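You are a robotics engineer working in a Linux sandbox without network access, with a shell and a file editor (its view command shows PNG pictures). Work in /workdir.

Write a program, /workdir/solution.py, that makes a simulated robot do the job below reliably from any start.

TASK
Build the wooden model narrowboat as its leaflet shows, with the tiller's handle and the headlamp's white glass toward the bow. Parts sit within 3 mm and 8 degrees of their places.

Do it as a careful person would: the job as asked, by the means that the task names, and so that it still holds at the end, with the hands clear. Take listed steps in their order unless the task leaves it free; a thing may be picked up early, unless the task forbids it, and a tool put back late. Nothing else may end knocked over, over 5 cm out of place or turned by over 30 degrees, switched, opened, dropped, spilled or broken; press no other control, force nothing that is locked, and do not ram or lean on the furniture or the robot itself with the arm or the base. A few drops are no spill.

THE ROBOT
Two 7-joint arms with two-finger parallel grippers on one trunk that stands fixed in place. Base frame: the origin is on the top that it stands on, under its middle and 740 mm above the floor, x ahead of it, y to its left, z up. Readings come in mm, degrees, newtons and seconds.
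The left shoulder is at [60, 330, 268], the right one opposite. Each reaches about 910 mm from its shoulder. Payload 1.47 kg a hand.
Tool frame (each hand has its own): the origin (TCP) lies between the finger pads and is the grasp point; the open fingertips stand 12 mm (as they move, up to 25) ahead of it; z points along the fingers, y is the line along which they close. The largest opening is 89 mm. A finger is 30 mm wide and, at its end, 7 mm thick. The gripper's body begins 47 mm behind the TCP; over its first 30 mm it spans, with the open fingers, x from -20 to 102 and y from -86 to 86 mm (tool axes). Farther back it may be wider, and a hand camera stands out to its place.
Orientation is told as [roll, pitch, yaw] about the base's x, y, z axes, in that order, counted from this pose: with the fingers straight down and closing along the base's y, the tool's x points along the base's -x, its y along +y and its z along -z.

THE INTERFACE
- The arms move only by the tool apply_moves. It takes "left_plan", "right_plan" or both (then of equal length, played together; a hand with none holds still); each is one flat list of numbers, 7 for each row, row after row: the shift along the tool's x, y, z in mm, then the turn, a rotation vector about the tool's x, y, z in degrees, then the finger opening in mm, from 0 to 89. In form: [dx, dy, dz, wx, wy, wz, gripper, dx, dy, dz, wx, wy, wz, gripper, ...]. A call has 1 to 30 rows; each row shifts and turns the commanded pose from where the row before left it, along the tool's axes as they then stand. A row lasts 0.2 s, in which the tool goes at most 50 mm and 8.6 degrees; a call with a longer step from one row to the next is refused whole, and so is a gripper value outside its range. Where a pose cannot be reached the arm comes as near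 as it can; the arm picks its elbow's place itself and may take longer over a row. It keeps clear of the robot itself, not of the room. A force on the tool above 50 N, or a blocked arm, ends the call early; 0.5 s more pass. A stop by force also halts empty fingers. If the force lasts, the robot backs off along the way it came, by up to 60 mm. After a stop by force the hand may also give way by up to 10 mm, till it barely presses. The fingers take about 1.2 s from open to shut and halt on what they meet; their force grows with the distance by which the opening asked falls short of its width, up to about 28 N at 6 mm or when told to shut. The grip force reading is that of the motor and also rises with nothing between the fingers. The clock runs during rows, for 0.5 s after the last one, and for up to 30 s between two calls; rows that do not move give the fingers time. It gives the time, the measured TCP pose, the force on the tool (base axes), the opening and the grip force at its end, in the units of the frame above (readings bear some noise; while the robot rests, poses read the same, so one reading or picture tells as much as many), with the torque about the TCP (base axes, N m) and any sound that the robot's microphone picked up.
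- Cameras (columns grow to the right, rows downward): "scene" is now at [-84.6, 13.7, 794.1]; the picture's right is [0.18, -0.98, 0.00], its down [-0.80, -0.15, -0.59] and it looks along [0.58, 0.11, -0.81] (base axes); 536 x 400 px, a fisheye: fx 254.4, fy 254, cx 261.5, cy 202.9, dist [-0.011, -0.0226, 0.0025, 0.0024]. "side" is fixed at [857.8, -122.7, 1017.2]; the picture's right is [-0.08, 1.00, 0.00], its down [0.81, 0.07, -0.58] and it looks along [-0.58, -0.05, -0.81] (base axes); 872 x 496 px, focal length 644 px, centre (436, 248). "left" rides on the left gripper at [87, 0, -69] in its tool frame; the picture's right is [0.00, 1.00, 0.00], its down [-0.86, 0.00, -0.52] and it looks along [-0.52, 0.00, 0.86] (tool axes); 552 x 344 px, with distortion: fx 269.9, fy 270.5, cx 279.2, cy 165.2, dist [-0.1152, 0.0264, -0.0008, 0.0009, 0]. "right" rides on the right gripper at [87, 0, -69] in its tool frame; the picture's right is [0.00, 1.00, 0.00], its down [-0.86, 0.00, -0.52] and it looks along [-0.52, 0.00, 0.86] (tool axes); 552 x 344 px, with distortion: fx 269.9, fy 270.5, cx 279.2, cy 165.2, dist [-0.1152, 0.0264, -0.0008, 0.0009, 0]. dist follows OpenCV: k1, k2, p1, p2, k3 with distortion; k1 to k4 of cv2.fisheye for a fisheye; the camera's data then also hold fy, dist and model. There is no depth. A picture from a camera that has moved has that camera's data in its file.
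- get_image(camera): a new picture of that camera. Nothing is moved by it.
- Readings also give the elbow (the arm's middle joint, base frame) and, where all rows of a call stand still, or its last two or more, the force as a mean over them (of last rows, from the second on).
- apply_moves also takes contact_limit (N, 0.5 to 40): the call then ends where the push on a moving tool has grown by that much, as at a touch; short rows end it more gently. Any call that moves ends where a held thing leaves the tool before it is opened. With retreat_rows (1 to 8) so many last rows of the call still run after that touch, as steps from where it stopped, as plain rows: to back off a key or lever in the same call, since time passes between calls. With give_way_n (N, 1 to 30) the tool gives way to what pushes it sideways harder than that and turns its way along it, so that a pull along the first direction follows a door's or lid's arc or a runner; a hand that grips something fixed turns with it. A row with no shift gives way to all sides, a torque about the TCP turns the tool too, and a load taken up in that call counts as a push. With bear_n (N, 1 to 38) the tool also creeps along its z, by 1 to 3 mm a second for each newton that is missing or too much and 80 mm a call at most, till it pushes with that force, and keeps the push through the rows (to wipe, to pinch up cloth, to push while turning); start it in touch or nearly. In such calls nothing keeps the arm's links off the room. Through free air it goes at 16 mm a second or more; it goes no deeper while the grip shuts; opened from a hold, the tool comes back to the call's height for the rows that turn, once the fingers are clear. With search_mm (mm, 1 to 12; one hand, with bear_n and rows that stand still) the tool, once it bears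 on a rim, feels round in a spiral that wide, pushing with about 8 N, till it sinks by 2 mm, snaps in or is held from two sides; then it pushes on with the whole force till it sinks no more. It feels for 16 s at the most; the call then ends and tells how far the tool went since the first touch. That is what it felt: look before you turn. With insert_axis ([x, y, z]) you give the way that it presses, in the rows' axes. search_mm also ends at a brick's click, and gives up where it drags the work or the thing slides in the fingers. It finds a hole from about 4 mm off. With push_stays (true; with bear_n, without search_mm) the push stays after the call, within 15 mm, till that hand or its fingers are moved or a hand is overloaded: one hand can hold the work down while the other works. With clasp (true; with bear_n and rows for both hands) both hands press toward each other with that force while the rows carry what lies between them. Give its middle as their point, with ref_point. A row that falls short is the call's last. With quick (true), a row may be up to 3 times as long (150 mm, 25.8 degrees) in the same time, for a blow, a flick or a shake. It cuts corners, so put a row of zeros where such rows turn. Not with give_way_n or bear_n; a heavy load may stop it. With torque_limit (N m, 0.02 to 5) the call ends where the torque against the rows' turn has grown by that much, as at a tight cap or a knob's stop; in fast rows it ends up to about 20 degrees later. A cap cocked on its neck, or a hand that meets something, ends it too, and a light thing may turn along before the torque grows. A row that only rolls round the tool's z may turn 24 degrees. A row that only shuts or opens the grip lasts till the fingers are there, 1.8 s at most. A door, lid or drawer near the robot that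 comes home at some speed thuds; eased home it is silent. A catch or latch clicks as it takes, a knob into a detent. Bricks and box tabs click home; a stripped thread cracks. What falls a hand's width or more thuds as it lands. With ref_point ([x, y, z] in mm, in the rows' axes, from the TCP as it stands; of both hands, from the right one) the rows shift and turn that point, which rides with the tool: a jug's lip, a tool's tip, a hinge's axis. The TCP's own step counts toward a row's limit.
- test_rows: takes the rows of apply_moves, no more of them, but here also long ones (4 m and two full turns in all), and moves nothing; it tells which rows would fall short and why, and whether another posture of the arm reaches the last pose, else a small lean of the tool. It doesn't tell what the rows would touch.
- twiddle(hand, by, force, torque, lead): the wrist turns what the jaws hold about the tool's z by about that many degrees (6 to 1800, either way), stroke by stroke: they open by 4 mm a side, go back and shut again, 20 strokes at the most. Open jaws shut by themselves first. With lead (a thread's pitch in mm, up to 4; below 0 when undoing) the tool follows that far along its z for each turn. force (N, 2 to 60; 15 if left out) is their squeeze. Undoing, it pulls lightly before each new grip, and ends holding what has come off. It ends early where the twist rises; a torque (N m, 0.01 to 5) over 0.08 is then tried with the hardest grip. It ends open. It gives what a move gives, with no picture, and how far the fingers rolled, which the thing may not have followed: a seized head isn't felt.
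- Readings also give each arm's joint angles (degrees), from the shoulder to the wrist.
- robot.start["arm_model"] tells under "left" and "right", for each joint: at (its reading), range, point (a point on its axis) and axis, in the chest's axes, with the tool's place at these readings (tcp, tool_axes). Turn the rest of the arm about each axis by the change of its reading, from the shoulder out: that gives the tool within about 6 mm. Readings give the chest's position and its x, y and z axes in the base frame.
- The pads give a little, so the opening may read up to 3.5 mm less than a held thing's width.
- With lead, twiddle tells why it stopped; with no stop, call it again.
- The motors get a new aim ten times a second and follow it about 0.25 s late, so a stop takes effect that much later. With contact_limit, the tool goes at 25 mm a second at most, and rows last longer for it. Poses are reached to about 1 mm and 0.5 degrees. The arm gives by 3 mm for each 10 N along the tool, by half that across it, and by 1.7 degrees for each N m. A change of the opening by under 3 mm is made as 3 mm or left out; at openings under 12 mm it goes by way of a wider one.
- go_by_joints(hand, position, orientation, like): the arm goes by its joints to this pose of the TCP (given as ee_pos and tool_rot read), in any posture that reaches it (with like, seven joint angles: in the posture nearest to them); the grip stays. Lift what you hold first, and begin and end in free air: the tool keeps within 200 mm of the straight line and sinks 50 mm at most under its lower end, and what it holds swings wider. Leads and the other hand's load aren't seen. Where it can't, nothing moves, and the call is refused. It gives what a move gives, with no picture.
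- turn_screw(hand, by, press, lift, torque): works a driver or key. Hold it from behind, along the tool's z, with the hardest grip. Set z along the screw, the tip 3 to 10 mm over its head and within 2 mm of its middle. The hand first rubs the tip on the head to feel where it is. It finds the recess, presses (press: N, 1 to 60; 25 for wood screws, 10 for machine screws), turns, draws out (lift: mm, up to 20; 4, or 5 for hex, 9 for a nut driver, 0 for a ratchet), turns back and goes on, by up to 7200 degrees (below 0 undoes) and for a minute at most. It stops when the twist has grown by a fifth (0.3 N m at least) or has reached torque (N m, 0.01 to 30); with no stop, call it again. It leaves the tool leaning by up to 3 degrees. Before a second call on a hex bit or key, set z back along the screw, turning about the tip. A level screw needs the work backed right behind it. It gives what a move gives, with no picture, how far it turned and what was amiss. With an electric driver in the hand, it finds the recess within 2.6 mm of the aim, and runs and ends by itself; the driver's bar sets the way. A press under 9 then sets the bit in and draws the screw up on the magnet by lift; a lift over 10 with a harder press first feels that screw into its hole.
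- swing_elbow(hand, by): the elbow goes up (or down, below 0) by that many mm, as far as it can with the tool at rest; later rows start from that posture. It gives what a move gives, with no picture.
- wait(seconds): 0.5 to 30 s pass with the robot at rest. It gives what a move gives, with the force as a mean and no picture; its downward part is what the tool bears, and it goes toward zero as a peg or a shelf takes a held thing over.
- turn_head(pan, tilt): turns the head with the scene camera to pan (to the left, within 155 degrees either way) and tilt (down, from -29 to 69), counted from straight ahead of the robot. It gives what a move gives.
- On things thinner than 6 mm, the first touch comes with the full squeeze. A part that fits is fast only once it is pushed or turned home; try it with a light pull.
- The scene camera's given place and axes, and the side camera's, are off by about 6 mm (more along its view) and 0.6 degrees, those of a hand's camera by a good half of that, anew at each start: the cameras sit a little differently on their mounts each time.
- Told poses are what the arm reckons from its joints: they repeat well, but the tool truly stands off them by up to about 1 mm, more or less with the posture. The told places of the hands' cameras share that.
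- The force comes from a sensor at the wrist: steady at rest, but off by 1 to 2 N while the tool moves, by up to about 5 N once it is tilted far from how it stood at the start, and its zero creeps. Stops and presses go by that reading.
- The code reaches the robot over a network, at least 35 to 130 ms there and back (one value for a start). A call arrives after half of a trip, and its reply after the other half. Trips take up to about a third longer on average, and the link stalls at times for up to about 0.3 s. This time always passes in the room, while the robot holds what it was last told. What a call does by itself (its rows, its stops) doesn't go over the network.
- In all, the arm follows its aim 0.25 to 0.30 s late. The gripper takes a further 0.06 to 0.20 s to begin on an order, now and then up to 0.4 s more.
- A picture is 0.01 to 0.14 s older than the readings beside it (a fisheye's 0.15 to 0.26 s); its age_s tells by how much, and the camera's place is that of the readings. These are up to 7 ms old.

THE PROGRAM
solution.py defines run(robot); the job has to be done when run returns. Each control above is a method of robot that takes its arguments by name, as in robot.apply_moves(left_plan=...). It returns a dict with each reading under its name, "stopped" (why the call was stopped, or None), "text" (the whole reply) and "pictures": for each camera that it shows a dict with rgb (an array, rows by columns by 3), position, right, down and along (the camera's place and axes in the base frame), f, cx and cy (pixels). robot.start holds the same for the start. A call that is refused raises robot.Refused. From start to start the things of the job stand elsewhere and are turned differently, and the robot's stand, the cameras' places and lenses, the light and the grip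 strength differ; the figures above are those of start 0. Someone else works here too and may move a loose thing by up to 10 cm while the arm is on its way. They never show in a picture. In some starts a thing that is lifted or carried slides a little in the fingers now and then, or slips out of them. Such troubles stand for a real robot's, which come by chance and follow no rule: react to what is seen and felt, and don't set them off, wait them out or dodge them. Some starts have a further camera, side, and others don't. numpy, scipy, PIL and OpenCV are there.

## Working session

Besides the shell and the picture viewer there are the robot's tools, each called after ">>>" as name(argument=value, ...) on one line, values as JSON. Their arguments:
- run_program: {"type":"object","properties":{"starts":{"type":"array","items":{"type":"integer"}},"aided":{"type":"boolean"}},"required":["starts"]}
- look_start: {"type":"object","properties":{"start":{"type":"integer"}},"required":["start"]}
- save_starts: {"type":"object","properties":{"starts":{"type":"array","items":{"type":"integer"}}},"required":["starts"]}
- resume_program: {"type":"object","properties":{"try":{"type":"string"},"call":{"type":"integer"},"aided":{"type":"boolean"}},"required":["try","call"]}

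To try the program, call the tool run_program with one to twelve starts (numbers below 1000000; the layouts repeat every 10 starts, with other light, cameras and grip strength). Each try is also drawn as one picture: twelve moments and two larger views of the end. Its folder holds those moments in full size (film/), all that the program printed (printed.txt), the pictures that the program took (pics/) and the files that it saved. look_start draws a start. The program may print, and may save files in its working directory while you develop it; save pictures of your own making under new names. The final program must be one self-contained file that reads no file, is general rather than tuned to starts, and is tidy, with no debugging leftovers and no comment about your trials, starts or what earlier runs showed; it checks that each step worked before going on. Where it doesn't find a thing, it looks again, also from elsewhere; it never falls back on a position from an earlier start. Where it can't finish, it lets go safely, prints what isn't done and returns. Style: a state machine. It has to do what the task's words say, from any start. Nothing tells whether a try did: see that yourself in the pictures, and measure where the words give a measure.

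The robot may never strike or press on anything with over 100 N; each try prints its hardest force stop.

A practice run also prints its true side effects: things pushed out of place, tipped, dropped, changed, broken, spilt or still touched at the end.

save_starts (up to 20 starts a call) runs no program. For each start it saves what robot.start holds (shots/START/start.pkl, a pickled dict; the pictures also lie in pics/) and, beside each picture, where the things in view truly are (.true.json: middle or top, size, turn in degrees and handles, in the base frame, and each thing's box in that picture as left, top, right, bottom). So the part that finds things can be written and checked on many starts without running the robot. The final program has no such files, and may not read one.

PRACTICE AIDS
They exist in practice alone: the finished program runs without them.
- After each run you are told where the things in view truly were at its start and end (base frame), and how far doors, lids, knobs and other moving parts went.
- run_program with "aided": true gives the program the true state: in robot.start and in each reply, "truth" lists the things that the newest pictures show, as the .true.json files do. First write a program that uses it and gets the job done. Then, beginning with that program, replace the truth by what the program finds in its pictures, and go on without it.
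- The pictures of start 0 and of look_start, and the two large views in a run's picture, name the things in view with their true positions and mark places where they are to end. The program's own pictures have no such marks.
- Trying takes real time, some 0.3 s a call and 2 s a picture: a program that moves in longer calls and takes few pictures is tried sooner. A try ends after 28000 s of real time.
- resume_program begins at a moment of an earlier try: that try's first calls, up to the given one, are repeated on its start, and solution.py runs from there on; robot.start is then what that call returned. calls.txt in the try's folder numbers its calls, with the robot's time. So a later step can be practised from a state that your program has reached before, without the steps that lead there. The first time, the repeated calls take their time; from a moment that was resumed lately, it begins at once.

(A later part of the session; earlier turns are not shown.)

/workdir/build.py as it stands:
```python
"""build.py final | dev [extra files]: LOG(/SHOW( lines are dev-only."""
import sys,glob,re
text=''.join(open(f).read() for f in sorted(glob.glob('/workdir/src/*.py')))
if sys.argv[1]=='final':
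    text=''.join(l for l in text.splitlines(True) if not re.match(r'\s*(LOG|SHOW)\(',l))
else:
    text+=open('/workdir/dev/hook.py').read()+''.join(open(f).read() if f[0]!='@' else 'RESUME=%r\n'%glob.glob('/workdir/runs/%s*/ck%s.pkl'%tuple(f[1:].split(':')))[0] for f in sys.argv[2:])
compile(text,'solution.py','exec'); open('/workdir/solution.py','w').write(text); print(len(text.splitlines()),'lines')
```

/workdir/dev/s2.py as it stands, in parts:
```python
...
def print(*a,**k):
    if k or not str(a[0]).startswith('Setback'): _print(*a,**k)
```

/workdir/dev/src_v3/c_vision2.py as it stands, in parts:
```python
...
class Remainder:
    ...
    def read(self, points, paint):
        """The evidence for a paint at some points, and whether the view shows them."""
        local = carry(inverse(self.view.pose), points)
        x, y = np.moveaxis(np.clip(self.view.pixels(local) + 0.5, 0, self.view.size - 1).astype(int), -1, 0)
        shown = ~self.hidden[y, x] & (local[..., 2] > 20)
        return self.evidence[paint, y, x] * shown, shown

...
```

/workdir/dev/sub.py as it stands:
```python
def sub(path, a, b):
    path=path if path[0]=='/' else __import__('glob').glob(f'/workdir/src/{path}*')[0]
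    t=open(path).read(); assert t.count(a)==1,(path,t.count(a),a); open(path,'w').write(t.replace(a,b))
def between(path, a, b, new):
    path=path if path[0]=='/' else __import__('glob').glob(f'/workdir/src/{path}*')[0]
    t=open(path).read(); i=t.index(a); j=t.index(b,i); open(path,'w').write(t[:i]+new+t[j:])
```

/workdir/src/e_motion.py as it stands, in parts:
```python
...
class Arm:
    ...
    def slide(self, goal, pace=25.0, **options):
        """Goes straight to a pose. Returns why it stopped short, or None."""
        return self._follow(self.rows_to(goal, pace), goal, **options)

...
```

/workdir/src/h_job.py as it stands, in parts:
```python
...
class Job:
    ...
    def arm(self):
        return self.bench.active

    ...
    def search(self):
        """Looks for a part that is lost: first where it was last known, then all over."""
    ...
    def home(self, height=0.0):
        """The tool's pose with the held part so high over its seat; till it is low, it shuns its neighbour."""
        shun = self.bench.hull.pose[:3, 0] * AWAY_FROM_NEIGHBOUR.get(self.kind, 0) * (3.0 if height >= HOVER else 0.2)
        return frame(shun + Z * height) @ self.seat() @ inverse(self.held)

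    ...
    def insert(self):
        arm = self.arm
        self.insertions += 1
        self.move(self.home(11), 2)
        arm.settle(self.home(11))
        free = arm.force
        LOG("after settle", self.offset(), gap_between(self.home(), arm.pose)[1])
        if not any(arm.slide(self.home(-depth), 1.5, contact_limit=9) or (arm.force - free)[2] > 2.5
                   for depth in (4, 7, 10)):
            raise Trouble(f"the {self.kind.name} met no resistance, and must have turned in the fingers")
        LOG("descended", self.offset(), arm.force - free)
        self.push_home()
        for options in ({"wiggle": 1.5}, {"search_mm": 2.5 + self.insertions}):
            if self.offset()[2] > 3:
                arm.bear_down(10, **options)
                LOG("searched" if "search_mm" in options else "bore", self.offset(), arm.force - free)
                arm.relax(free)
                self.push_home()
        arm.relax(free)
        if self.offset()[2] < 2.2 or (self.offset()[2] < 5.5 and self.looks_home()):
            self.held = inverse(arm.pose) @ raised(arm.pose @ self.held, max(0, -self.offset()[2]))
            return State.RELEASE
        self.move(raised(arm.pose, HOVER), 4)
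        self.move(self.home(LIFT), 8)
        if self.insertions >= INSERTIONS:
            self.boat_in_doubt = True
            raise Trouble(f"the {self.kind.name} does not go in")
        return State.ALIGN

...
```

```bash
cd /workdir; cat src/h_job.py | sed -n 1,412p
```

```text
# ---------------------------------------------------------------- the job

ATTEMPTS = 10  # times that a part is gone for
INSERTIONS = 3  # tries for each time that it is taken
SEARCHES = 5  # of the whole table, for a part that is needed and missing
EARLY_SURVEYS = 4  # by one arm or the other, before work begins with a later part still missing
MISHAPS = 50  # setbacks in all
REVIEWS = 3
SAG_ROOM = 22.0  # left under a cabin, which can slide a long way in the fingers


class State(enum.Enum):
    (START, SURVEY, TAKE_STOCK, CHOOSE, SEARCH, RELOCATE, PLAN, APPROACH, DRAG, GRASP, CARRY, ALIGN, INSERT, SET_DOWN,
     RELEASE, CHECK, RECOVER, REVIEW, FINISH, DONE) = range(20)


def same_spin(kind, pose, like):
    """The pose, with a round part's turn about its own axis taken from another pose."""
    if kind.folds != ROUND:
        return pose
    return frame(pose[:3, 3], (swing(like[:3, 2], pose[:3, 2]) @ like)[:3, :3])


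def squared(held, pinch):
    """A part's pose in the tool frame once the pads have shut on it."""
    middle, axis = np.add(pinch.least, pinch.most) / 2, held[:3, :3] @ pinch.axis
    return nudge(held, np.r_[-Y * carry(held, middle), rotvec_of(swing(axis, Y * np.sign(axis[1])))], middle)


def fit_dangling(shape, view, held):
    """The merit and the pose, in the tool frame, of a large part that has all but slipped out of the fingers."""
    down, belief = -view.tool[2, :3] * [1, 0, 1], stiffness((8, 1, 8), (0.5, 10, 0.5), view.tool[:3, :3])
    guesses = (nudge(held, np.r_[down * length, Y * tilt], shape.centre)
               for length in range(9, 46, 9) for tilt in range(-30, 31, 15))
    poses = (refine(shape, view.tool @ guess, [view], belief, (), (16, 11, 7, 4, 2.5, 1.5)).pose for guess in guesses)
    return max(((merit_of(shape, pose, [view], ()), inverse(view.tool) @ pose) for pose in poses),
               key=lambda pair: pair[0])


def fit_held(kind, view, held, pulls):
    """A held part's pose in the tool frame, and whether it has slid from `held`.

    One picture tells only how far it has moved across the line of sight. The rest follows from the `pulls`:
    the directions, in the tool frame, in which its weight has drawn it.
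    """
    shape, centre = kind.shape, carry(held, kind.shape.centre)
    across = unit(np.cross(Y, centre - CAMERA_PLACE))
    belief = (stiffness((1.5, 1, 1.5), (0.5, 0.8, 0.5), view.tool[:3, :3])
              + depth_belief(view, carry(view.tool, centre), 0.08))

    def fitted(slide):
        pose = refine(shape, view.tool @ frame(slide) @ held, [view], belief, (), (3, 2, 1.5, 1.5)).pose
        return merit_of(shape, pose, [view], ()) - 0.01 * np.linalg.norm(slide), inverse(view.tool) @ pose

    pulls = [pull * [1, 0, 1] for pull in pulls if abs(pull @ across) > 0.25]
    slides = [0 * Z] + [pull * length for pull in pulls for length in (3, 6, 9, 12)]
    merit, pose = max(map(fitted, slides), key=lambda pair: pair[0])
    if merit < 0.45 and not kind.small:
        better, dangling = fit_dangling(shape, view, held)
        LOG("dangling", merit, better, carry(dangling, shape.centre) - centre, rotvec_of(dangling @ inverse(held)))
        SHOW("dangling", view, [(shape, view.tool @ dangling)])
        if better > max(merit + 0.15, 0.45):
            return dangling, True
    seen = (carry(pose, shape.centre) - centre) @ across
    pull = max(pulls, key=lambda pull: pull @ across * seen, default=0 * Z)
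    slid = abs(seen) > 1.1 and pull @ across * seen > 0
    pose = fitted(pull * seen / (pull @ across) if slid else 0 * Z)[1]
    LOG("held", merit, carry(pose, shape.centre) - centre, rotvec_of(pose @ inverse(held)), "slid" * int(slid))
    SHOW("held", view, [(shape, view.tool @ pose)])
    return same_spin(kind, pose, held), slid


class Job:
    """The state machine. Each state is a method that returns the next state."""

    def __init__(self, robot):
        self.robot, self.bench = robot, Bench(robot)
        self.step = self.thing = self.course = None
        self.taken = self.held = None  # the held part's pose in the tool frame: since it last slid, and as last seen
        self.leads = []  # places at which to look for what is lost
        self.boat_in_doubt = False
        self.views, self.barred = [], []
        self.attempts = collections.Counter()
        self.surveys = self.searches = self.insertions = self.returns = self.mishaps = self.reviews = 0

    @property
    def kind(self):
        return STEPS[self.step][0]

    @property
    def arm(self):
        return self.bench.active

    def run(self, state=State.START):
        while state is not State.DONE:
            state = self.advance(state)

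    def advance(self, state):
        try:
            return getattr(self, state.name.lower())()
        except (Trouble, self.robot.Refused) as trouble:
            print(f"Setback in {state.name}: {trouble}")
            LOG("TROUBLE", trouble)
            self.mishaps += 1
            if self.mishaps > MISHAPS:
                return State.FINISH
            return State.SURVEY if state in (State.START, State.SURVEY) else State.RECOVER

    def move(self, goal, pace=25.0, **options):
        stopped = self.arm.slide(goal, pace, **options)
        if stopped:
            raise Trouble(f"a move of the {self.arm.hand} hand ended early: {stopped}")

    def lift(self, height):
        """Raises the hand to a height; where the robot's own body is in the way, it first backs off."""
        arm = self.arm
        if height > arm.aim[2, 3] + 1:
            stopped = arm.slide(raised(arm.aim, height - arm.aim[2, 3]), CARRYING_PACE)
            if stopped == FELL_SHORT:
                self.move(arm.aim @ frame(-25 * Z), 5, contact_limit=8)
                self.move(raised(arm.aim, max(0, height - arm.aim[2, 3])), CARRYING_PACE)
            elif stopped:
                raise Trouble(f"the {arm.hand} hand was stopped as it rose: {stopped}")

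    # -- finding

    def start(self):
        for arm in self.bench.arms:
            x, y, z = arm.pose[:3, 3]
            arm.slide(frame((min(x, 360), y, max(z, 330)), arm.pose[:3, :3]))
        return State.SURVEY

    def survey(self):
        """The arms look the table over in turn, till each has measured its camera against the hull."""
        bench, arm = self.bench, self.bench.arms[self.surveys % 2]
        if len(bench.calibrated) == 2:
            return State.TAKE_STOCK
        if self.surveys >= 8:
            return State.FINISH
        self.surveys += 1
        self.views = self.views[-8:] + bench.survey(arm, (self.surveys - 1) // 2)
        bench.find_fixtures([HULL], self.views)
        if HULL in bench.fixtures and arm not in bench.calibrated:
            bench.calibrate(arm)
            LOG("calibrated", arm.hand, bench.cameras[arm].offset, bench.hull.pose)
        return State.SURVEY

    def take_stock(self):
        self.bench.take_stock(self.views)
        LOG("stock", len(self.bench.things()), [thing for thing in self.bench.loose if self.step and thing.kind is self.kind], "missing", self.bench.missing())
        return State.CHOOSE

    def open_steps(self):
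        """The steps that are left and whose seat is there."""
        seated = self.bench.seated
        return [step for step, (_, _, level) in enumerate(STEPS)
                if step not in seated and self.attempts[step] < ATTEMPTS
                and all(earlier in seated for earlier in range(step) if STEPS[earlier][2] < level)]

    def choose(self):
        if not self.open_steps():
            return State.REVIEW
        if self.boat_in_doubt:
            self.views = []
            return State.RELOCATE
        self.step = self.open_steps()[0]
        things = [thing for thing in self.bench.loose if thing.kind is self.kind]
        if self.bench.missing():
            if self.leads or (self.surveys < EARLY_SURVEYS if things else self.searches < SEARCHES):
                return State.SEARCH
        if not things:
            self.attempts[self.step], self.searches = ATTEMPTS, 0
            return State.CHOOSE
        self.searches = 0
        if self.thing not in things:
            self.thing = max(things, key=lambda thing: thing.centre[2])  # one that lies on the boat goes first
        if self.accept():
            return State.CHOOSE
        self.attempts[self.step] += 1
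        return State.PLAN

    def overview(self):
        """Views of the whole table, by both arms."""
        self.surveys += 2
        return [view for arm in (self.arm, self.arm.mate) for view in self.bench.survey(arm, self.surveys // 2 - 1)]

    def search(self):
        """Looks for a part that is lost: first where it was last known, then all over."""
        bench = self.bench
        if self.leads:
            spot = self.leads.pop() * [1, 1, 0]
            self.views = list(bench.circle(spot, 300, 2))
            bench.confirm(self.views, spot)
        else:
            self.views = self.overview()
            self.searches += 1
            if self.searches == 3:
                bench.loose = []
        if not self.views:
            return State.CHOOSE
        return State.TAKE_STOCK if bench.track_boat(self.views, DECK) else State.RELOCATE

    def relocate(self):
        """Looks for the boat once it has shifted: round its old place and all over, by turns."""
        bench = self.bench
        for attempt in range(SEARCHES):
            views = self.overview() if attempt % 2 else list(bench.circle(bench.hull.centre, 320, 3, 5 * attempt))
            if views and bench.find_boat(views):
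                self.boat_in_doubt, self.views = False, self.views + views
                return State.TAKE_STOCK
        return State.FINISH

    def drop_record(self):
        self.bench.loose = [thing for thing in self.bench.loose if thing is not self.thing]

    def forget(self):
        """Takes the part as lost, near where it was last known."""
        self.drop_record()
        self.leads = [self.thing.centre]

    def note(self, pose):
        """Takes the part as lying loose in that pose."""
        self.drop_record()
        self.thing = Thing(self.kind, pose)
        self.bench.loose.append(self.thing)

    def accept(self):
        """Takes the step as done if its part is in its seat."""
        if not self.bench.in_seat(self.step, self.thing.pose):
            return False
        self.drop_record()
        self.bench.seated.add(self.step)
        self.bench.place_boat(self.bench.hull.pose)
        self.thing, self.barred = None, []
        return True

    # -- taking

    def plan(self):
        self.course = Planner(self.bench, self.thing, self.bench.seat(self.step), self.barred).plan()
        if self.course is None:
            self.barred = []
            raise Trouble(f"there is no way to take the {self.kind.name}")
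        LOG("plan", self.thing, self.course.arm.hand, self.course.cost, "seat" if self.course.inserted else "detour", self.course.hold.pinch.width if self.course.hold.pinch else "DRAG", angle_between(self.course.tool(self.course.take)[:3, 2], -Z), angle_between(self.course.tool(self.course.leave)[:3, 2], -Z))
        return State.APPROACH

    def approach(self):
        take, arm = self.course.take, self.course.arm
        self.bench.use(arm)
        arm.set_grip(take.opening)
        if arm.travel(frame(take.way * STAND_OFF) @ self.course.tool(take), take.posture, self.bench.obstacles()):
            return State.GRASP if self.course.hold.pinch else State.DRAG
        self.barred.append((arm, self.course.tool(take)))
        return State.CHOOSE

    def drag(self):
        """Shifts the part with shut fingers, which come down on it or behind it."""
        arm, course, tool = self.arm, self.course, self.course.tool(self.course.take)
        self.barred.append((arm, tool))
        self.move(raised(tool, 12), 5, contact_limit=6)
        if arm.slide(raised(tool, -course.hold.feel), 1.5, contact_limit=3):
            arm.slide(raised(arm.aim, -1.5))
        start = arm.pose
        arm.slide(course.leave.pose @ inverse(course.take.pose) @ arm.aim, 3, contact_limit=8 + course.hold.feel / 2)
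        self.note(frame((arm.pose - start)[:3, 3] * [1, 1, 0]) @ self.thing.pose)
        self.move(raised(arm.pose, STAND_OFF), 8)
        self.forget()
        return State.CHOOSE

    def sight(self, pose):
        """Takes a picture and returns the loose part's pose near the given one, or None if it is not there."""
        kind, screens, first = self.kind, solids_of(self.bench.things(self.thing)), not self.views
        self.views.append(self.bench.snap(self.arm))
        belief = stiffness((4, 4, 0.6), (1.5, 1.5, 6) if kind.small else (0.4, 0.4, 3))
        reaches, fits = (12, 7, 4.5, 3, 2, 1.5, 1.5)[kind.small if first else 3:], []
        for spin, handicap in [(np.eye(4), 0)] + [(spin, 0.08) for spin in kind.lookalikes if first and not kind.small]:
            fit = refine(kind.shape, self.course.take.pose @ spin, self.views, belief, screens, reaches,
                         start=pose @ spin)
            fits.append((merit_of(kind.shape, fit.pose, self.views[-1:], screens) - handicap, fit.pose))
        merit, fitted = max(fits, key=lambda pair: pair[0])
        LOG("sight", *[pair[0] for pair in fits], carry(fitted, kind.shape.centre), difference(kind, fitted, pose))
        SHOW("sight", self.views[-1], [(kind.shape, fitted)], screens)
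        return same_spin(kind, fitted, pose) if merit > (0.33 if first else 0.15) else None

    def grasp(self):
        arm, take, hold, kind = self.arm, self.course.take, self.course.hold, self.kind
        self.views = []
        pose = self.sight(take.pose)
        if pose is None:
            self.barred.append((arm, self.course.tool(take)))
            self.forget()
            return State.CHOOSE
        apart, askew = difference(kind, pose, take.pose)
        if apart > 6 or askew > 12:
            self.note(pose)
            return State.CHOOSE
        tool = frame(carry(pose, hold.tool[:3, 3]), (rested(kind, pose) @ hold.tool)[:3, :3])
        self.barred.append((arm, self.course.tool(take)))  # till it has worked
        self.move(frame(take.way * 35) @ tool, 5, contact_limit=8)
        if arm.slide(tool, 5, contact_limit=5):
            LOG("touched", gap_between(arm.pose, tool))
            if gap_between(arm.pose, tool)[0] > 3.5:
                raise Trouble(f"the fingers met something at the {kind.name}")
            arm.slide(frame(take.way) @ arm.pose)
        last = self.sight(pose)
        if last is None or difference(kind, last, pose)[0] > 3.5:
            raise Trouble(f"the {kind.name} is not seen between the fingers")
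        arm.set_grip(0)
        LOG("shut", arm.opening, hold.pinch.width, arm.reading("contact_force"))
        if not (arm.opening > 4 if hold.pinch.rough else -3.5 < arm.opening - hold.pinch.width < 2.5):
            raise Trouble(f"the fingers did not shut squarely on the {kind.name}")
        self.barred.pop()
        held = inverse(self.views[-1].tool) @ last
        self.taken = self.held = held if hold.pinch.rough else squared(held, hold.pinch)
        self.drop_record()
        self.insertions = self.returns = 0
        arm.load = carry(self.held, kind.shape.edge[::4])
        self.lift(arm.aim[2, 3] + LIFT)
        return State.CARRY

    # -- placing

    @property
    def destination(self):
        """Where the held part goes; after a setback, that is where it came from."""
        return self.course.take if self.returns else self.course.leave

    def over(self, stop):
        """The tool's pose with the held part, however it hangs, well above one end of the plan."""
        tool = self.course.tool(stop)
        sag = carry(stop.pose, self.kind.shape.corners)[:, 2].min() - carry(tool, self.arm.load)[:, 2].min()
        return raised(tool, LIFT + max(sag, 0) + SAG_ROOM * (self.kind in CABINS))

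    def carry(self):
        if not self.arm.travel(self.over(self.destination), self.destination.posture, self.bench.obstacles()):
            self.barred.append((self.arm, self.course.tool(self.destination)))
            raise Trouble(f"there is no way to carry the {self.kind.name}")
        return State.ALIGN if self.course.inserted and not self.returns else State.SET_DOWN

    def watch(self):
        """Takes a picture and fits how the part sits in the fingers."""
        view = self.bench.snap(self.arm)
        if self.arm.opening < 4:
            raise Trouble(f"the {self.kind.name} is no longer in the fingers")
        pulls = -self.course.tool(self.course.take)[2, :3], -view.tool[2, :3]
        self.held, slid = fit_held(self.kind, view, self.taken, pulls if angle_between(*pulls) > 20 else pulls[1:])
        self.taken = self.held if slid else self.taken
        self.arm.load = carry(self.held, self.kind.shape.edge[::4])
        view.fingers += moved(self.kind.shape.solids, view.tool @ self.held)
        self.views.append(view)

    def track_boat(self):
        if not self.bench.track_boat(self.views, STEPS[self.step][2]):
            self.boat_in_doubt = True
            raise Trouble("the boat is not where it was")

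    def seat(self):
        """The held part's seat, turned as the part is."""
        part = self.arm.pose @ self.held
        seat = min(self.bench.seat(self.step) @ QUARTERS, key=lambda seat: gap_between(seat, part)[1])
        return same_spin(self.kind, seat, part)

    def home(self, height=0.0):
        """The tool's pose with the held part so high over its seat; till it is low, it shuns its neighbour."""
        shun = self.bench.hull.pose[:3, 0] * AWAY_FROM_NEIGHBOUR.get(self.kind, 0) * (3.0 if height >= HOVER else 0.2)
        return frame(shun + Z * height) @ self.seat() @ inverse(self.held)

    def offset(self):
        """Where the held part is from its seat, in the seat's axes."""
        return (inverse(self.bench.seat(self.step)) @ self.arm.pose @ self.held)[:3, 3]

    def align(self):
        self.views = []
        self.watch()
        if not self.kind.small:  # it hides its seat from the camera, and is held aside: best away from the trunk
            above = raised(self.arm.aim, max(0, LIFT + 5 - self.offset()[2]))
            asides = (above @ frame(Y * np.copysign(1, above[0, 1]) * distance) for distance in (65, 45, -65, -45))
            aside = next((pose for pose in asides if self.arm.can_slide(pose, self.bench.obstacles())), None)
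            if aside is not None:
                self.move(aside, CARRYING_PACE)
                self.watch()
        self.track_boat()
        self.move(self.home(LIFT), CARRYING_PACE)
        self.move(self.home(HOVER), 5, contact_limit=8)
        self.watch()
        self.track_boat()
        return State.INSERT

    def looks_home(self):
        """Whether the held part, which sinks no further, is seen in line with its seat: it may have slid unseen."""
        self.views, centre = [], self.kind.shape.centre
        self.watch()
        self.track_boat()
        part = self.arm.pose @ self.held
        sight = unit(carry(part, centre) - self.views[0].pose[:3, 3])
        sunk = frame(-sight * self.offset()[2] / min(sight[2], -0.3)) @ part
        apart, askew = gap_between(sunk, self.seat(), centre)
        LOG("looks home", self.offset(), apart, askew)
        if apart > 1.8 or askew > 5:
            return False
        self.held = inverse(self.arm.pose) @ sunk
        return True

    def push_home(self):
        """Gives the held part a firm push, if it has begun to go in."""
        if 0.5 < self.offset()[2] < 7.3:
            self.arm.slide(raised(self.arm.aim, -self.offset()[2] - 6), 1.5, contact_limit=14)
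            LOG("pushed", self.offset())

    def insert(self):
```

```bash
cd /workdir; sed -n 505,535p src/h_job.py; sed -n 1,200p src/e_motion.py; grep -h "descended" runs/04[45]*/printed.txt | head -5; ls runs | tail -30
```

```text
            arm.set_grip(max(self.course.take.opening, loosened(arm.opening)))
        if (arm.margins(arm.joints, self.bench.obstacles(), arm.outline)[0, 1:] < (15, 50)).any():
            arm.slide(frame(unit(Z - 2 * arm.pose[:3, 2]) * STAND_OFF) @ arm.pose, 10)

    def review(self):
        """A last look along the boat: a fitting that is no longer in its seat is sought and put back."""
        bench = self.bench
        self.reviews += 1
        if self.reviews > REVIEWS or not bench.seated:
            return State.FINISH
        for step, thing in bench.astray():
            print(f"The {thing.kind.name} is not in its seat.")
            bench.seated.remove(step)
            self.leads = [thing.centre]
        bench.place_boat(bench.hull.pose)
        return State.CHOOSE if self.open_steps() else State.FINISH

    def finish(self):
        for tidy in self.free_hand, lambda: self.bench.park(self.arm):
            with contextlib.suppress(Trouble, self.robot.Refused):
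                tidy()
        undone = [kind.name for step, (kind, _, _) in enumerate(STEPS) if step not in self.bench.seated]
        print("Not done: " + ", ".join(undone) if undone else "The narrowboat is built.")
        return State.DONE


def run(robot):
    Job(robot).run()


# ---------------------------------------------------------------- motion

CRUISE = 62.0  # the height that clears a loose part wherever it lies
CARRYING_PACE = 10.0  # per row; a part that slips out at that speed does not roll far
LONGEST_LEG = np.array([50, 50, 60, 60, 90, 70, 200])  # for each joint, in one move by the joints
GIVE = np.array([0.15, 0.15, 0.3])  # how far a newton pushes the tool along its axes
PARK_JOINTS = np.array([-168.0, 12, 0, 40, 0, 128, 0])  # leans an idle arm back, away from the table
FELL_SHORT = "it fell short"


class Trouble(Exception):
    """A step did not work out."""


def ball_gaps(a, radii_a, b, radii_b):
    """For each row, the least gap between balls a and balls b."""
    squares = (a * a).sum(-1)[:, :, None] + (b * b).sum(-1)[:, None] - 2 * a @ b.transpose(0, 2, 1)
    return (np.sqrt(np.maximum(squares, 0)) - np.reshape(radii_a, (-1, 1)) - radii_b).min((1, 2))


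def tool_pose(position, roll_pitch_yaw):
    return frame(position, Rotation.from_euler("xyz", roll_pitch_yaw, degrees=True).as_matrix() @ FINGERS_DOWN)


def between(a, b, share):
    return frame(a[:3, 3] + share * (b[:3, 3] - a[:3, 3]),
                 (a @ turn(share * rotvec_of(inverse(a) @ b)))[:3, :3])


class Arm:
    """One arm: its readings, its straight moves, and its planned moves through the room."""

    def __init__(self, robot, hand, readings):
        self.robot, self.hand, self.readings = robot, hand, readings
        self.chain = Chain(robot.start, hand)
        self.mate = None
        self.side = 1 if hand == "left" else -1
        self.park_pose = self.chain.forward(PARK_JOINTS)[0][0]
        self.column = np.array([(*self.chain.points[0, :2], height) for height in range(10, 211, 50)])
        self.taken_as_parked = False
        self.aim = self.pose
        self.grip = WIDEST
        self.load = ()
        self.random = np.random.default_rng(1)

    def reading(self, name):
        return np.array(self.readings[f"{self.hand}_{name}"], float)

    @property
    def pose(self):
        return tool_pose(self.reading("ee_pos"), self.reading("tool_rot"))

    @property
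    def joints(self):
        return self.reading("joint angles")

    @property
    def opening(self):
        return float(self.reading("opening"))

    @property
    def force(self):
        return self.reading("contact_force")

    @property
    def outline(self):
        return hand_outline(self.opening, self.load)

    def bulk(self):
        """Balls that fill the arm and its hand as they stand."""
        tools, centres = self.chain.balls(PARK_JOINTS if self.taken_as_parked else self.joints)
        hand = carry(tools[0], [(0, 45, -65), (0, -45, -65), (0, 35, -10), (0, -35, -10), (0, 0, -115), (85, 0, -80)])
        return np.vstack([centres[0], hand, self.column]), np.r_[Chain.RADII, 45, 45, 36, 36, 55, 30, [50] * 5]

    # -- what is possible

    def link_room(self, joints, solids, outline):
        """For rows of joint angles, the links' room from the things, and the arm's room from the robot."""
        tools, balls = self.chain.balls(joints)
        hand = outline @ tools[:, :3, :3].transpose(0, 2, 1) + tools[:, None, :3, 3]
        radii, upper, fore, wrist = Chain.RADII, Chain.UPPER_ARM, Chain.FOREARM, Chain.WRIST
        outer = slice(fore.start, None)
        mate, mate_radii = self.mate.bulk()
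        flanks = 8.0 * (abs(outline[:, 1]) > 45)  # the robot keeps a wider berth round the fingers' linkage
        gaps = [(clearance(solids + TRUNK, balls[:, outer], FAR + 50) - radii[outer]).min(1),
                clearance(TRUNK, hand, table=-np.inf).min(1),
                ball_gaps(balls, radii, mate[None], mate_radii) - 26,
                ball_gaps(hand, flanks, mate[None], mate_radii) - 22,
                ball_gaps(balls[:, wrist], radii[wrist], balls[:, upper], radii[upper]) - 23,
                ball_gaps(hand, 0, balls[:, :wrist.start], radii[:wrist.start]) - 22,
                ball_gaps(balls[:, wrist], radii[wrist], self.column[None], 50) - 18,
                ball_gaps(hand, flanks, self.column[None], 50) - 24]
        return np.min(gaps, axis=0)

    def margins(self, joints, solids, outline):
        """For rows of joint angles: the links' room, the room round the hand and its load, and their height."""
        tools = self.chain.forward(joints)[0]
        points = outline @ tools[:, :3, :3].transpose(0, 2, 1) + tools[:, None, :3, 3]
        return np.c_[self.link_room(joints, solids, outline), clearance(solids, points).min(1), points[..., 2].min(1)]

    def strains(self, tools):
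        """A quick guess of how awkward each of some tool poses is."""
        x, y = (tools[:, :2, 3] - self.column[0, :2]).T
        seeds = np.tile([0.0, 0, 0, 110, 0, 70, 0], (len(tools), 1))
        seeds[:, 0] = self.chain.mirror * np.degrees(np.arctan2(y, x))
        joints, good = self.chain.solve(tools, seeds, np.zeros(len(tools)), 18)
        room = self.link_room(joints, [], hand_outline(40))
        return self.chain.awkwardness(joints) + 100 * ~good + 2 * np.clip(15 - room, 0, 60)

    def postures(self, poses, solids, opening=None):
        """Good postures at the first of some poses from which the others are reached too, best first."""
        near, outline = self.joints, self.outline if opening is None else hand_outline(opening)
        seeds = np.vstack([near, self.chain.seeds])
        for elbows in (np.zeros(len(seeds)), np.resize([50.0, -50.0, 25.0, -25.0], len(seeds))):
            first, good = self.chain.solve(poses[0], seeds, elbows)
            first = first[good]
            first = first[np.unique(np.round(first / 6), axis=0, return_index=True)[1]]
            joints, cost = first, 0.05 * abs(first - near).sum(1)
            for pose in poses:
                if not len(first):
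                    break
                joints, good = self.chain.solve(pose, joints, rounds=6)
                room = self.link_room(joints, solids, outline)
                good &= room > 5
                cost = cost + (self.chain.awkwardness(joints) + 4 * np.clip(22 - room, 0, None)) / len(poses)
                first, joints, cost = first[good], joints[good], cost[good]
            if len(first):
                return sorted(zip(cost, first), key=lambda pair: pair[0])
        return []

    def can_slide(self, goal, solids):
        """Whether the straight way to a pose is within reach and clear."""
        poses = np.array([between(self.pose, goal, share) for share in (0.33, 0.66, 1)])
        joints, good = self.chain.solve(poses, np.tile(self.joints, (3, 1)), rounds=8)
        need = np.minimum((4, 12, 12), self.margins(self.joints, solids, self.outline) - 1)
        return good.all() and (self.margins(joints, solids, self.outline) > need).all()

    # -- moves

    def _call(self, control, **arguments):
        reply = control(**arguments)
        self.readings.update(reply)
        return reply["stopped"]

    def rows_to(self, goal, pace):
        shift, rotvec = goal[:3, 3] - self.aim[:3, 3], rotvec_of(inverse(self.aim) @ goal)
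        count = int(min(30, max(np.linalg.norm(shift) / pace, np.linalg.norm(rotvec) / 6) + 1))
        return [[*(between(self.aim, goal, k / count)[:3, :3].T @ shift / count), *(rotvec / count), self.grip]
                for k in range(count)]

    def play(self, rows, **options):
        plan = [float(number) for row in rows for number in row]
        return self._call(self.robot.apply_moves, **{f"{self.hand}_plan": plan}, **options)

    def slide(self, goal, pace=25.0, **options):
        """Goes straight to a pose. Returns why it stopped short, or None."""
        return self._follow(self.rows_to(goal, pace), goal, **options)

    def _follow(self, rows, goal, **options):
        stopped = self.play(rows, **options)
        miss, twist = gap_between(goal, self.pose)
        self.aim = self.pose if stopped or miss > 2 or twist > 2 else goal
        return stopped or (FELL_SHORT if miss > 7 or twist > 4 else None)

    def settle(self, goal):
        """Works off most of what is left between the measured pose and `goal`."""
        miss, twist = gap_between(goal, self.pose, (0, 0, 25))
        if miss > 0.5 or twist > 0.4:
            self.aim = between(goal, self.pose, 0.7)
            self.slide(goal)

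    def relax(self, free):
        """Takes back a push that is left over; `free` is what the force reads with no push."""
        axes, push = self.pose[:3, :3], self.force - free
        self.aim = frame(-axes @ (push @ axes * GIVE)) @ self.pose
        if np.linalg.norm(push) > 3:
            self.slide(self.pose)

    def bear_down(self, force, wiggle=0.0, **options):
        """Presses straight down with a steady force, and meanwhile goes round a circle of radius `wiggle`."""
        axes, circle = self.pose[:3, :3], [carry(turn(Z * angle), X * wiggle) for angle in range(0, 361, 30)]
        steps = np.diff([0 * X] * 3 + circle + [0 * X] * 2, axis=0) @ axes
        self.play([[*step, 0, 0, 0, self.grip] for step in steps], bear_n=force, insert_axis=(-Z @ axes).tolist(),
                  **options)

    def rest(self, seconds=0.5):
        self._call(self.robot.wait, seconds=seconds)

        self.grip = float(np.clip(opening, 0, WIDEST))
        self.play([[0, 0, 0, 0, 0, 0, self.grip]])

    def _leg(self, goal, posture):
        angles = Rotation.from_matrix(goal[:3, :3] @ FINGERS_DOWN).as_euler("xyz", degrees=True)
        stopped = self._call(self.robot.go_by_joints, hand=self.hand, position=goal[:3, 3].tolist(),
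                             orientation=angles.tolist(), like=posture.tolist())
        self.aim = self.pose if stopped else goal
        if stopped:
042_start264
042_start265
042_start266
042_start267
042_start268
042_start269
043_start268
044_start270
044_start271
044_start272
044_start273
044_start274
044_start275
044_start276
044_start277
044_start278
044_start279
045_start280
045_start281
045_start282
045_start283
045_start284
045_start285
045_start286
045_start287
045_start288
045_start289
046_start282
047_start282
048_start282
```

```bash
cd /workdir; cat dev/lg3.sh; grep -a -h -i "descended" runs/044_start270/printed.txt | head; cat > dev/st1.py <<'EOF'
import glob,re,collections
rows=collections.defaultdict(list)
for f in sorted(glob.glob('/workdir/runs/04[2458]_*/printed.txt')+glob.glob('/workdir/runs/03[89]_*/printed.txt')):
    kind=None
    for l in open(f,errors='replace'):
        m=re.search(r'plan\s+<?([a-z ]+?)[ @\[(]+[-\d\[]',l)
        if ' plan ' in l or l.startswith('plan'):
            kind=l.split('plan',1)[1].strip()[:10]
        if 'descended' in l:
            n=[float(x) for x in re.findall(r'-?\d+\.?\d*(?:e-?\d+)?',l.split('descended',1)[1])]
            rows[kind[:4]].append((n[2],n[5],f.split('/')[-2]))
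for k,v in rows.items():
    v.sort(key=lambda r:r[1])
    print(k,len(v),[(a,b) for a,b,c in v[:8]], 'lowest z',sorted(a for a,b,c in v)[:5])
EOF
python dev/st1.py
```

```text
#!/bin/bash
# lg3.sh RUN FROM TO : very short log between two calls
grep -E "plan |DROP|true-lost|TROUBLE|inspect|searched|no route|REFUSED|touched|slid|Traceback|Error|check |${X:-NOTHING}" /workdir/runs/$1*/log.txt | awk -v a=${2:-0} -v b=${3:-99999} '{c=substr($2,2)+0} c>=a&&c<=b' | sed -E 's/^ *[0-9]+ //; s/; the commanded pose.*//; s/([0-9]{2})\.[0-9]+/\1/g; s/(\.[0-9])[0-9]\b/\1/g; s/(model|mushroom|cabin|water|life|the|of|held thing) //g; s/ +/ /g; s/TROUBLE.*practice.*/./; s/stopped in row.*force.*/FORCE/' | grep -v '^c[0-9]* \.$' | awk '{k=$0; sub(/^c[0-9]+ /,"",k); gsub(/[-0-9.]+/,"",k); if (k!=p && k!=pp || k!=ppp) print; ppp=pp; pp=p; p=k}' | cut -c1-${W:-110}
```

```bash
cd /workdir; sed -i 's/printed.txt/log.txt/g' dev/st1.py; grep -a -h -E "descended| plan " runs/044_start270/log.txt | head -8;  python dev/st1.py
```

```text
  687 c178 plan red cabin@[381.10 281.90 21.20]t0m0.95 right 14.07 seat 56 0.00 0.07
  739 c212 descended [-0.07 0.11 -0.08] [-0.30 0.10 1.30]
  745 c216 plan blue cabin@[365.30 374.90 16.80]t0m0.91 left 21.89 seat 56 0.00 0.19
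  794 c259 descended [-0.12 -0.05 0.07] [-0.30 0.40 1.20]
  801 c263 plan green cabin@[192.40 227.80 21.00]t0m0.95 right 26.84 seat 56 0.00 0.11
  845 c303 descended [0.36 0.12 0.22] [-0.50 -0.10 1.90]
  850 c307 plan roof@[368.40 -77.00 20.60]t0m0.89 right 20.00 seat 58 0.00 0.20
  883 c334 descended [-0.29 -0.27 -0.50] [-0.50 -0.70 2.10]Traceback (most recent call last):
  File "/workdir/dev/st1.py", line 11, in <module>
    rows[kind[:4]].append((n[2],n[5],f.split('/')[-2]))
         ~~~~^^^^
TypeError: 'NoneType' object is not subscriptable
```

```bash
cd /workdir; cat > dev/st1.py <<'EOF'
import glob,re,collections
rows=collections.defaultdict(list)
for f in sorted(glob.glob('/workdir/runs/04[245]_*/log.txt')+glob.glob('/workdir/runs/03[89]_*/log.txt')):
    kind='?'
    for l in open(f,errors='replace'):
        if ' plan ' in l:
            kind=l.split('plan',1)[1].strip().split('@')[0]
        if 'descended' in l:
            n=[float(x) for x in re.findall(r'-?\d+\.?\d*(?:e-?\d+)?',l.split('descended',1)[1])]
            rows[kind].append((n[2],n[5],f.split('/')[-2][4:]))
for k,v in rows.items():
    v.sort(key=lambda r:r[0])
    print(k,len(v),[(a,b) for a,b,c in v[:10]])
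EOF
python dev/st1.py; grep -a -E "descended|plan|after settle|held" runs/048_start282/log.txt | head -20; grep -a -E "descended|plan|after settle|held" runs/047_start282/log.txt | head -20
```

```text
red cabin 50 [(-2.16, 3.9), (-1.26, 1.6), (-0.66, 1.5), (-0.58, 1.2), (-0.48, 1.5), (-0.47, 1.0), (-0.39, 0.9), (-0.26, 6.4), (-0.22, 1.5), (-0.21, 6.9)]
blue cabin 50 [(-0.68, 1.2), (-0.67, 6.9), (-0.48, 1.0), (-0.4, 1.4), (-0.38, 1.6), (-0.34, 1.6), (-0.31, 1.3), (-0.31, 0.5), (-0.21, 1.0), (-0.2, 1.2)]
green cabin 50 [(-0.7, 0.8), (-0.59, 3.0), (-0.58, 3.3), (-0.47, 1.3), (-0.38, 2.4), (-0.32, 1.8), (-0.24, 1.9), (-0.23, 1.6), (-0.22, 2.8), (-0.13, 2.0)]
roof 50 [(-1.02, 7.4), (-0.82, 1.2), (-0.57, 1.1), (-0.53, 1.1), (-0.5, 2.1), (-0.35, 1.6), (-0.34, 0.5), (-0.31, 0.6), (-0.28, 1.3), (-0.25, 2.6)]
chimney 50 [(-2.65, 4.0), (-2.43, 5.1), (-2.14, 6.3), (-2.13, 1.4), (-1.86, 7.4), (-1.78, 7.5), (-1.75, 1.6), (-1.66, 6.4), (-1.5, 7.2), (-1.34, 0.6)]
water can 50 [(-2.56, 3.4), (-1.99, 5.8), (-1.69, 6.6), (-1.68, 1.2), (-1.62, 5.7), (-1.62, 4.9), (-1.57, 7.8), (-1.52, 4.9), (-1.51, 4.9), (-1.44, 3.7)]
vent 100 [(-2.14, 3.6), (-1.62, 7.2), (-1.35, 5.7), (-1.28, 7.2), (-1.22, 1.4), (-1.2, 0.9), (-1.16, 7.1), (-1.12, 0.6), (-1.11, 5.8), (-1.1, 7.3)]
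life ring 50 [(-1.6, 6.5), (-1.22, 6.9), (-0.99, 0.7), (-0.99, 6.4), (-0.98, 7.7), (-0.91, 1.1), (-0.84, 0.8), (-0.79, 5.5), (-0.74, 6.6), (-0.72, 0.8)]
tiller 57 [(-2.85, 2.6), (-2.31, 4.4), (-0.92, 6.8), (0.08, 5.5), (0.39, 0.6), (0.45, 1.3), (0.48, 1.0), (0.51, 7.0), (0.69, 1.7), (0.72, 0.7)]
bow board 50 [(-1.19, 1.1), (-0.44, 1.1), (-0.27, 0.7), (-0.27, 1.0), (-0.2, 0.8), (-0.08, 0.8), (-0.06, 1.1), (-0.0, 1.1), (0.02, 1.1), (0.03, 1.4)]
headlamp 50 [(-1.5, 1.8), (-1.16, 0.1), (-0.91, 6.4), (-0.71, 0.9), (-0.66, 0.8), (-0.58, 5.1), (-0.55, 1.2), (-0.5, 0.9), (-0.46, 0.5), (-0.42, 1.1)]
    1 c488 after settle [-2.38 1.64 10.71] 0.04
    2 c490 descended [-2.20 1.64 -5.85] [-0.10 -0.40 2.70]
  474 c1005 plan water can@[344.80 -295.60 10.60]t92m0.60 right 103.10 detour 20.60 0.00 0.00
  493 c1032 held 0.28 [0.10 -0.30 0.08] [0.00 -0.07 0.27] 
  499 c1038 plan water can@[345.20 255.70 11.40]t89m0.00 left 76.36 seat 20.60 15.00 76.62
  518 c1067 held 0.30 [-0.12 0.03 -0.16] [-0.02 -0.77 -0.05] 
  521 c1071 held 0.30 [-0.17 0.05 -0.19] [-0.04 -0.59 -0.18] 
  522 c1073 after settle [-1.48 1.67 11.25] 0.15
  523 c1074 descended [-1.51 2.09 6.46] [0.00 0.00 1.00]
  532 c1079   stopped apply_moves stopped in row 17 (left hand): it sank and bears again, or is held from two sides; the commanded pose is now the measured one
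  532 c1079   text left joints allow a turn about the tool's z of: [20.0, -330.0] / the left tool went since the first touch: [-0.9, -0.9, -8.1] / stopped in row 17 (left hand): it sank and bears again, or is held from two sides; the commanded pose is now the measured one
  117 c488 after settle [-2.31 1.61 10.25] 0.14
  118 c489 descended [-1.88 1.63 -3.95] [0.00 0.10 -0.20]
  612 c997 plan water can@[344.80 -295.60 10.70]t93m0.60 right 103.30 detour 20.60 0.00 0.00
  632 c1024 held 0.29 [0.07 -0.22 0.06] [-0.00 -0.64 0.20] 
  639 c1030 plan water can@[345.00 255.50 11.80]t89m0.00 left 76.57 seat 20.60 15.00 76.46
  657 c1058 held 0.29 [-0.23 0.10 -0.25] [0.04 -0.28 0.16] 
  660 c1062 held 0.30 [-0.28 0.19 -0.29] [0.00 -0.54 -0.05] 
  661 c1064 after settle [-1.65 1.25 11.14] 0.38
  662 c1065 descended [-1.74 2.22 6.75] [-0.10 0.00 0.90]
  671 c1070   stopped apply_moves stopped in row 17 (left hand): it sank and bears again, or is held from two sides; the commanded pose is now the measured one
  671 c1070   text left joints allow a turn about the tool's z of: [20.0, -330.0] / the left tool went since the first touch: [-1.1, 0.0, -8.1] / stopped in row 17 (left hand): it sank and bears again, or is held from two sides; the commanded pose is now the measured one
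  679 c1074 plan vent@[159.10 -467.20 12.20]t4m0.89 right 68.47 seat 20 30.00 29.92
  700 c1109 held 0.49 [0.01 -0.52 0.03] [-0.14 -0.04 -0.13] 
  703 c1113 held 0.48 [0.02 -0.57 0.04] [-0.06 0.04 -0.18] 
  704 c1115 after settle [-1.08 2.73 10.79] 0.17
  705 c1116 descended [-1.26 2.60 7.29] [-0.30 0.10 1.00]
  713 c1120   stopped apply_moves stopped in row 17 (right hand): it sank and bears again, or is held from two sides; the commanded pose is now the measured one
  713 c1120   text right joints allow a turn about the tool's z of: [30.0, -310.0] / the right tool went since the first touch: [-2.1, -1.2, -7.2] / stopped in row 17 (right hand): it sank and bears again, or is held from two sides; the commanded pose is now the measured one
  726 c1124 plan vent@[174.30 -398.60 12.10]t1m0.92 right 64.95 seat 20 30.00 30.07
  740 c1146 held 0.54 [-0.01 -0.51 0.02] [-0.11 -0.13 -0.07] 
```

```bash
cd /workdir; python - <<'EOF'
exec(open('/workdir/dev/sub.py').read())
sub('h_job','''        if not any(arm.slide(self.home(-depth), 1.5, contact_limit=9) or (arm.force - free)[2] > 2.5
                   for depth in (4, 7, 10)):
''','''        if not any(arm.slide(self.home(-depth), 1.5, contact_limit=9) or (arm.force - free)[2] > resistance
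                   for depth, resistance in ((4, 2.5), (7, 5))):
''')
EOF
cat dev/s8.py; python build.py dev dev/s8.py @045_start282:486
```

```text
def STOP(job,state):
    job.__dict__.setdefault('n0',len(job.bench.seated)); return time.time()-_T0>1500 or len(job.bench.seated)>job.n0
_home=Job.home
def _off(self,height=0.0): return frame(np.array([2.0,1.8,0])*(height in (11,-4,-7,-10))*(self.mishaps<=M0[0]))@_home(self,height)
Job.home=_off
M0=[1]
2879 lines
```

>>> resume_program(try="045_start282", call=486)

```text
start 282: the program ran to its end; ended at 1843 s after 496 calls; force stops 0; side effects: model chimney on the floor; picture: runs/049_start282/film.png
truly, at the start (base frame, mm): model hull middle [264.0, -89.0, 26.0], turned -91.0 degrees; red cabin middle [445.0, 209.0, 21.0], turned -177.0 degrees; blue cabin middle [117.0, -11.0, 17.0], turned -24.0 degrees; green cabin middle [212.0, 222.0, 21.0], turned -92.0 degrees; cabin roof middle [376.0, -31.0, 21.0], turned -86.0 degrees; model chimney middle [104.0, -197.0, 7.0], turned -145.0 degrees; model water can middle [345.0, -296.0, 10.0], turned -167.0 degrees; mushroom vent middle [159.0, -467.0, 12.0], turned -51.0 degrees; mushroom vent middle [174.0, -398.0, 12.0], turned 112.0 degrees; model life ring middle [420.0, -318.0, 5.0], turned -89.0 degrees; model tiller middle [265.0, -587.0, 6.0], turned 173.0 degrees; bow board middle [255.0, -503.0, 32.0], turned -90.0 degrees; model headlamp middle [123.0, -568.0, 18.0], turned 8.0 degrees; model boat leaflet middle [543.0, -50.0, 133.0], turned -91.0 degrees; roof rest middle [376.0, -31.0, 6.0], turned -86.0 degrees
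truly, at the end (base frame, mm): model hull middle [255.0, -95.0, 26.0], turned -91.0 degrees; red cabin middle [257.0, 10.0, 63.0], turned 89.0 degrees; blue cabin middle [257.0, -51.0, 59.0], turned -91.0 degrees; green cabin middle [254.0, -137.0, 63.0], turned -91.0 degrees; cabin roof middle [255.0, -75.0, 85.0], turned -91.0 degrees; model chimney middle [-931.0, -60.0, -733.0], turned -32.0 degrees; model water can middle [256.0, -20.0, 93.0], turned 54.0 degrees; mushroom vent middle [159.0, -467.0, 12.0], turned -51.0 degrees; mushroom vent middle [174.0, -398.0, 12.0], turned 112.0 degrees; model life ring middle [420.0, -318.0, 5.0], turned -89.0 degrees; model tiller middle [265.0, -587.0, 6.0], turned 173.0 degrees; bow board middle [255.0, -503.0, 32.0], turned -90.0 degrees; model headlamp middle [123.0, -568.0, 18.0], turned 8.0 degrees; roof rest middle [376.0, -31.0, 6.0], turned -86.0 degrees; model boat leaflet middle [543.0, -50.0, 133.0], turned -91.0 degrees
Setback in INSERT: the chimney met no resistance, and must have turned in the fingers
```

```bash
cd /workdir; cut -c1-220 runs/049_start282/log.txt | head -40; cat runs/049_start282/calls.txt | tail -14 | cut -c1-200; ls runs/049_start282/pics | head -20
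```

```text
    0 c486 == INSERT chimney t=921
    1 c488 after settle [-2.38 1.64 10.71] 0.04
    2 c490 TROUBLE the chimney met no resistance, and must have turned in the fingers
    2 c490 == RECOVER chimney t=930
    6 c493 == CHOOSE chimney t=936
    6 c493 == SEARCH chimney t=936
   12 c501 boat 0.82 1920 <255.46 -95.46 0.71 | 0.14 -0.18 -90.90>
   12 c501   shown o001
   12 c501 == TAKE_STOCK chimney t=947
   27 c516 inspect [368.11 -97.42 12.00] chimney 3 None
   27 c516 stock 14 () missing (chimney)
   27 c516 == CHOOSE chimney t=971
   27 c516 == SEARCH chimney t=971
   60 c556 boat 0.78 4448 <255.92 -95.57 0.02 | 0.07 -0.71 -91.07>
   60 c556   shown o002
   60 c556 == TAKE_STOCK chimney t=1044
   73 c570 inspect [380.46 -94.69 12.00] chimney 3 None
   74 c570 inspect [628.81 -457.25 12.00] chimney 0 None
   75 c570 inspect [632.77 -313.29 12.00] chimney 0 None
   76 c570 inspect [676.21 -491.71 12.00] chimney 0 None
   77 c570 inspect [656.76 -169.34 12.00] chimney 0 None
   78 c570 inspect [676.40 -453.88 12.00] chimney 0 None
   78 c570 stock 14 () missing (chimney)
   78 c570 == CHOOSE chimney t=1066
   78 c570 == SEARCH chimney t=1066
  115 c622 boat 0.76 5798 <255.32 -95.52 -0.01 | -0.03 -0.30 -90.91>
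  115 c622   shown o003
  115 c622 == TAKE_STOCK chimney t=1159
  145 c644 inspect [638.40 -503.76 12.00] chimney 0 None
  146 c644 inspect [633.55 -462.65 12.00] chimney 0 None
  147 c644 inspect [660.10 -392.59 12.00] chimney 0 None
  148 c644 stock 14 () missing (chimney)
  148 c644 == CHOOSE chimney t=1214
  148 c644 == SEARCH chimney t=1214
  176 c686 boat 0.76 5195 <255.39 -95.60 -0.25 | -0.35 -0.37 -91.07>
  176 c686   shown o004
  176 c686 == TAKE_STOCK chimney t=1285
  203 c703 inspect [171.81 -395.23 12.00] vent 3 vent@[174.00 -398.50 12.10]t2m0.93
  217 c712 inspect [254.61 -499.99 28.53] bow board 3 bow board@[254.90 -502.70 32.20]t1m0.86
  237 c724 inspect [159.43 -472.22 12.00] vent 3 vent@[159.20 -466.90 12.30]t3m0.86
969 1826.7 s wait
970 1826.8 s get_image
971 1828.6 s apply_moves
972 1830.6 s apply_moves
973 1831.7 s wait
974 1831.8 s get_image
975 1833.6 s apply_moves
976 1834.4 s apply_moves
977 1837.3 s apply_moves
978 1838.1 s apply_moves
979 1840.1 s apply_moves
980 1842.1 s apply_moves
981 1843.2 s wait
982 1843.3 s get_image
1001_right.json
1001_right.png
1007_right.json
1007_right.png
1020_left.json
1020_left.png
1024_left.json
1024_left.png
1035_left.json
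1035_left.png
1039_left.json
1039_left.png
1048_left.json
1048_left.png
539_right.json
539_right.png
551_right.json
551_right.png
554_right.json
554_right.png
```

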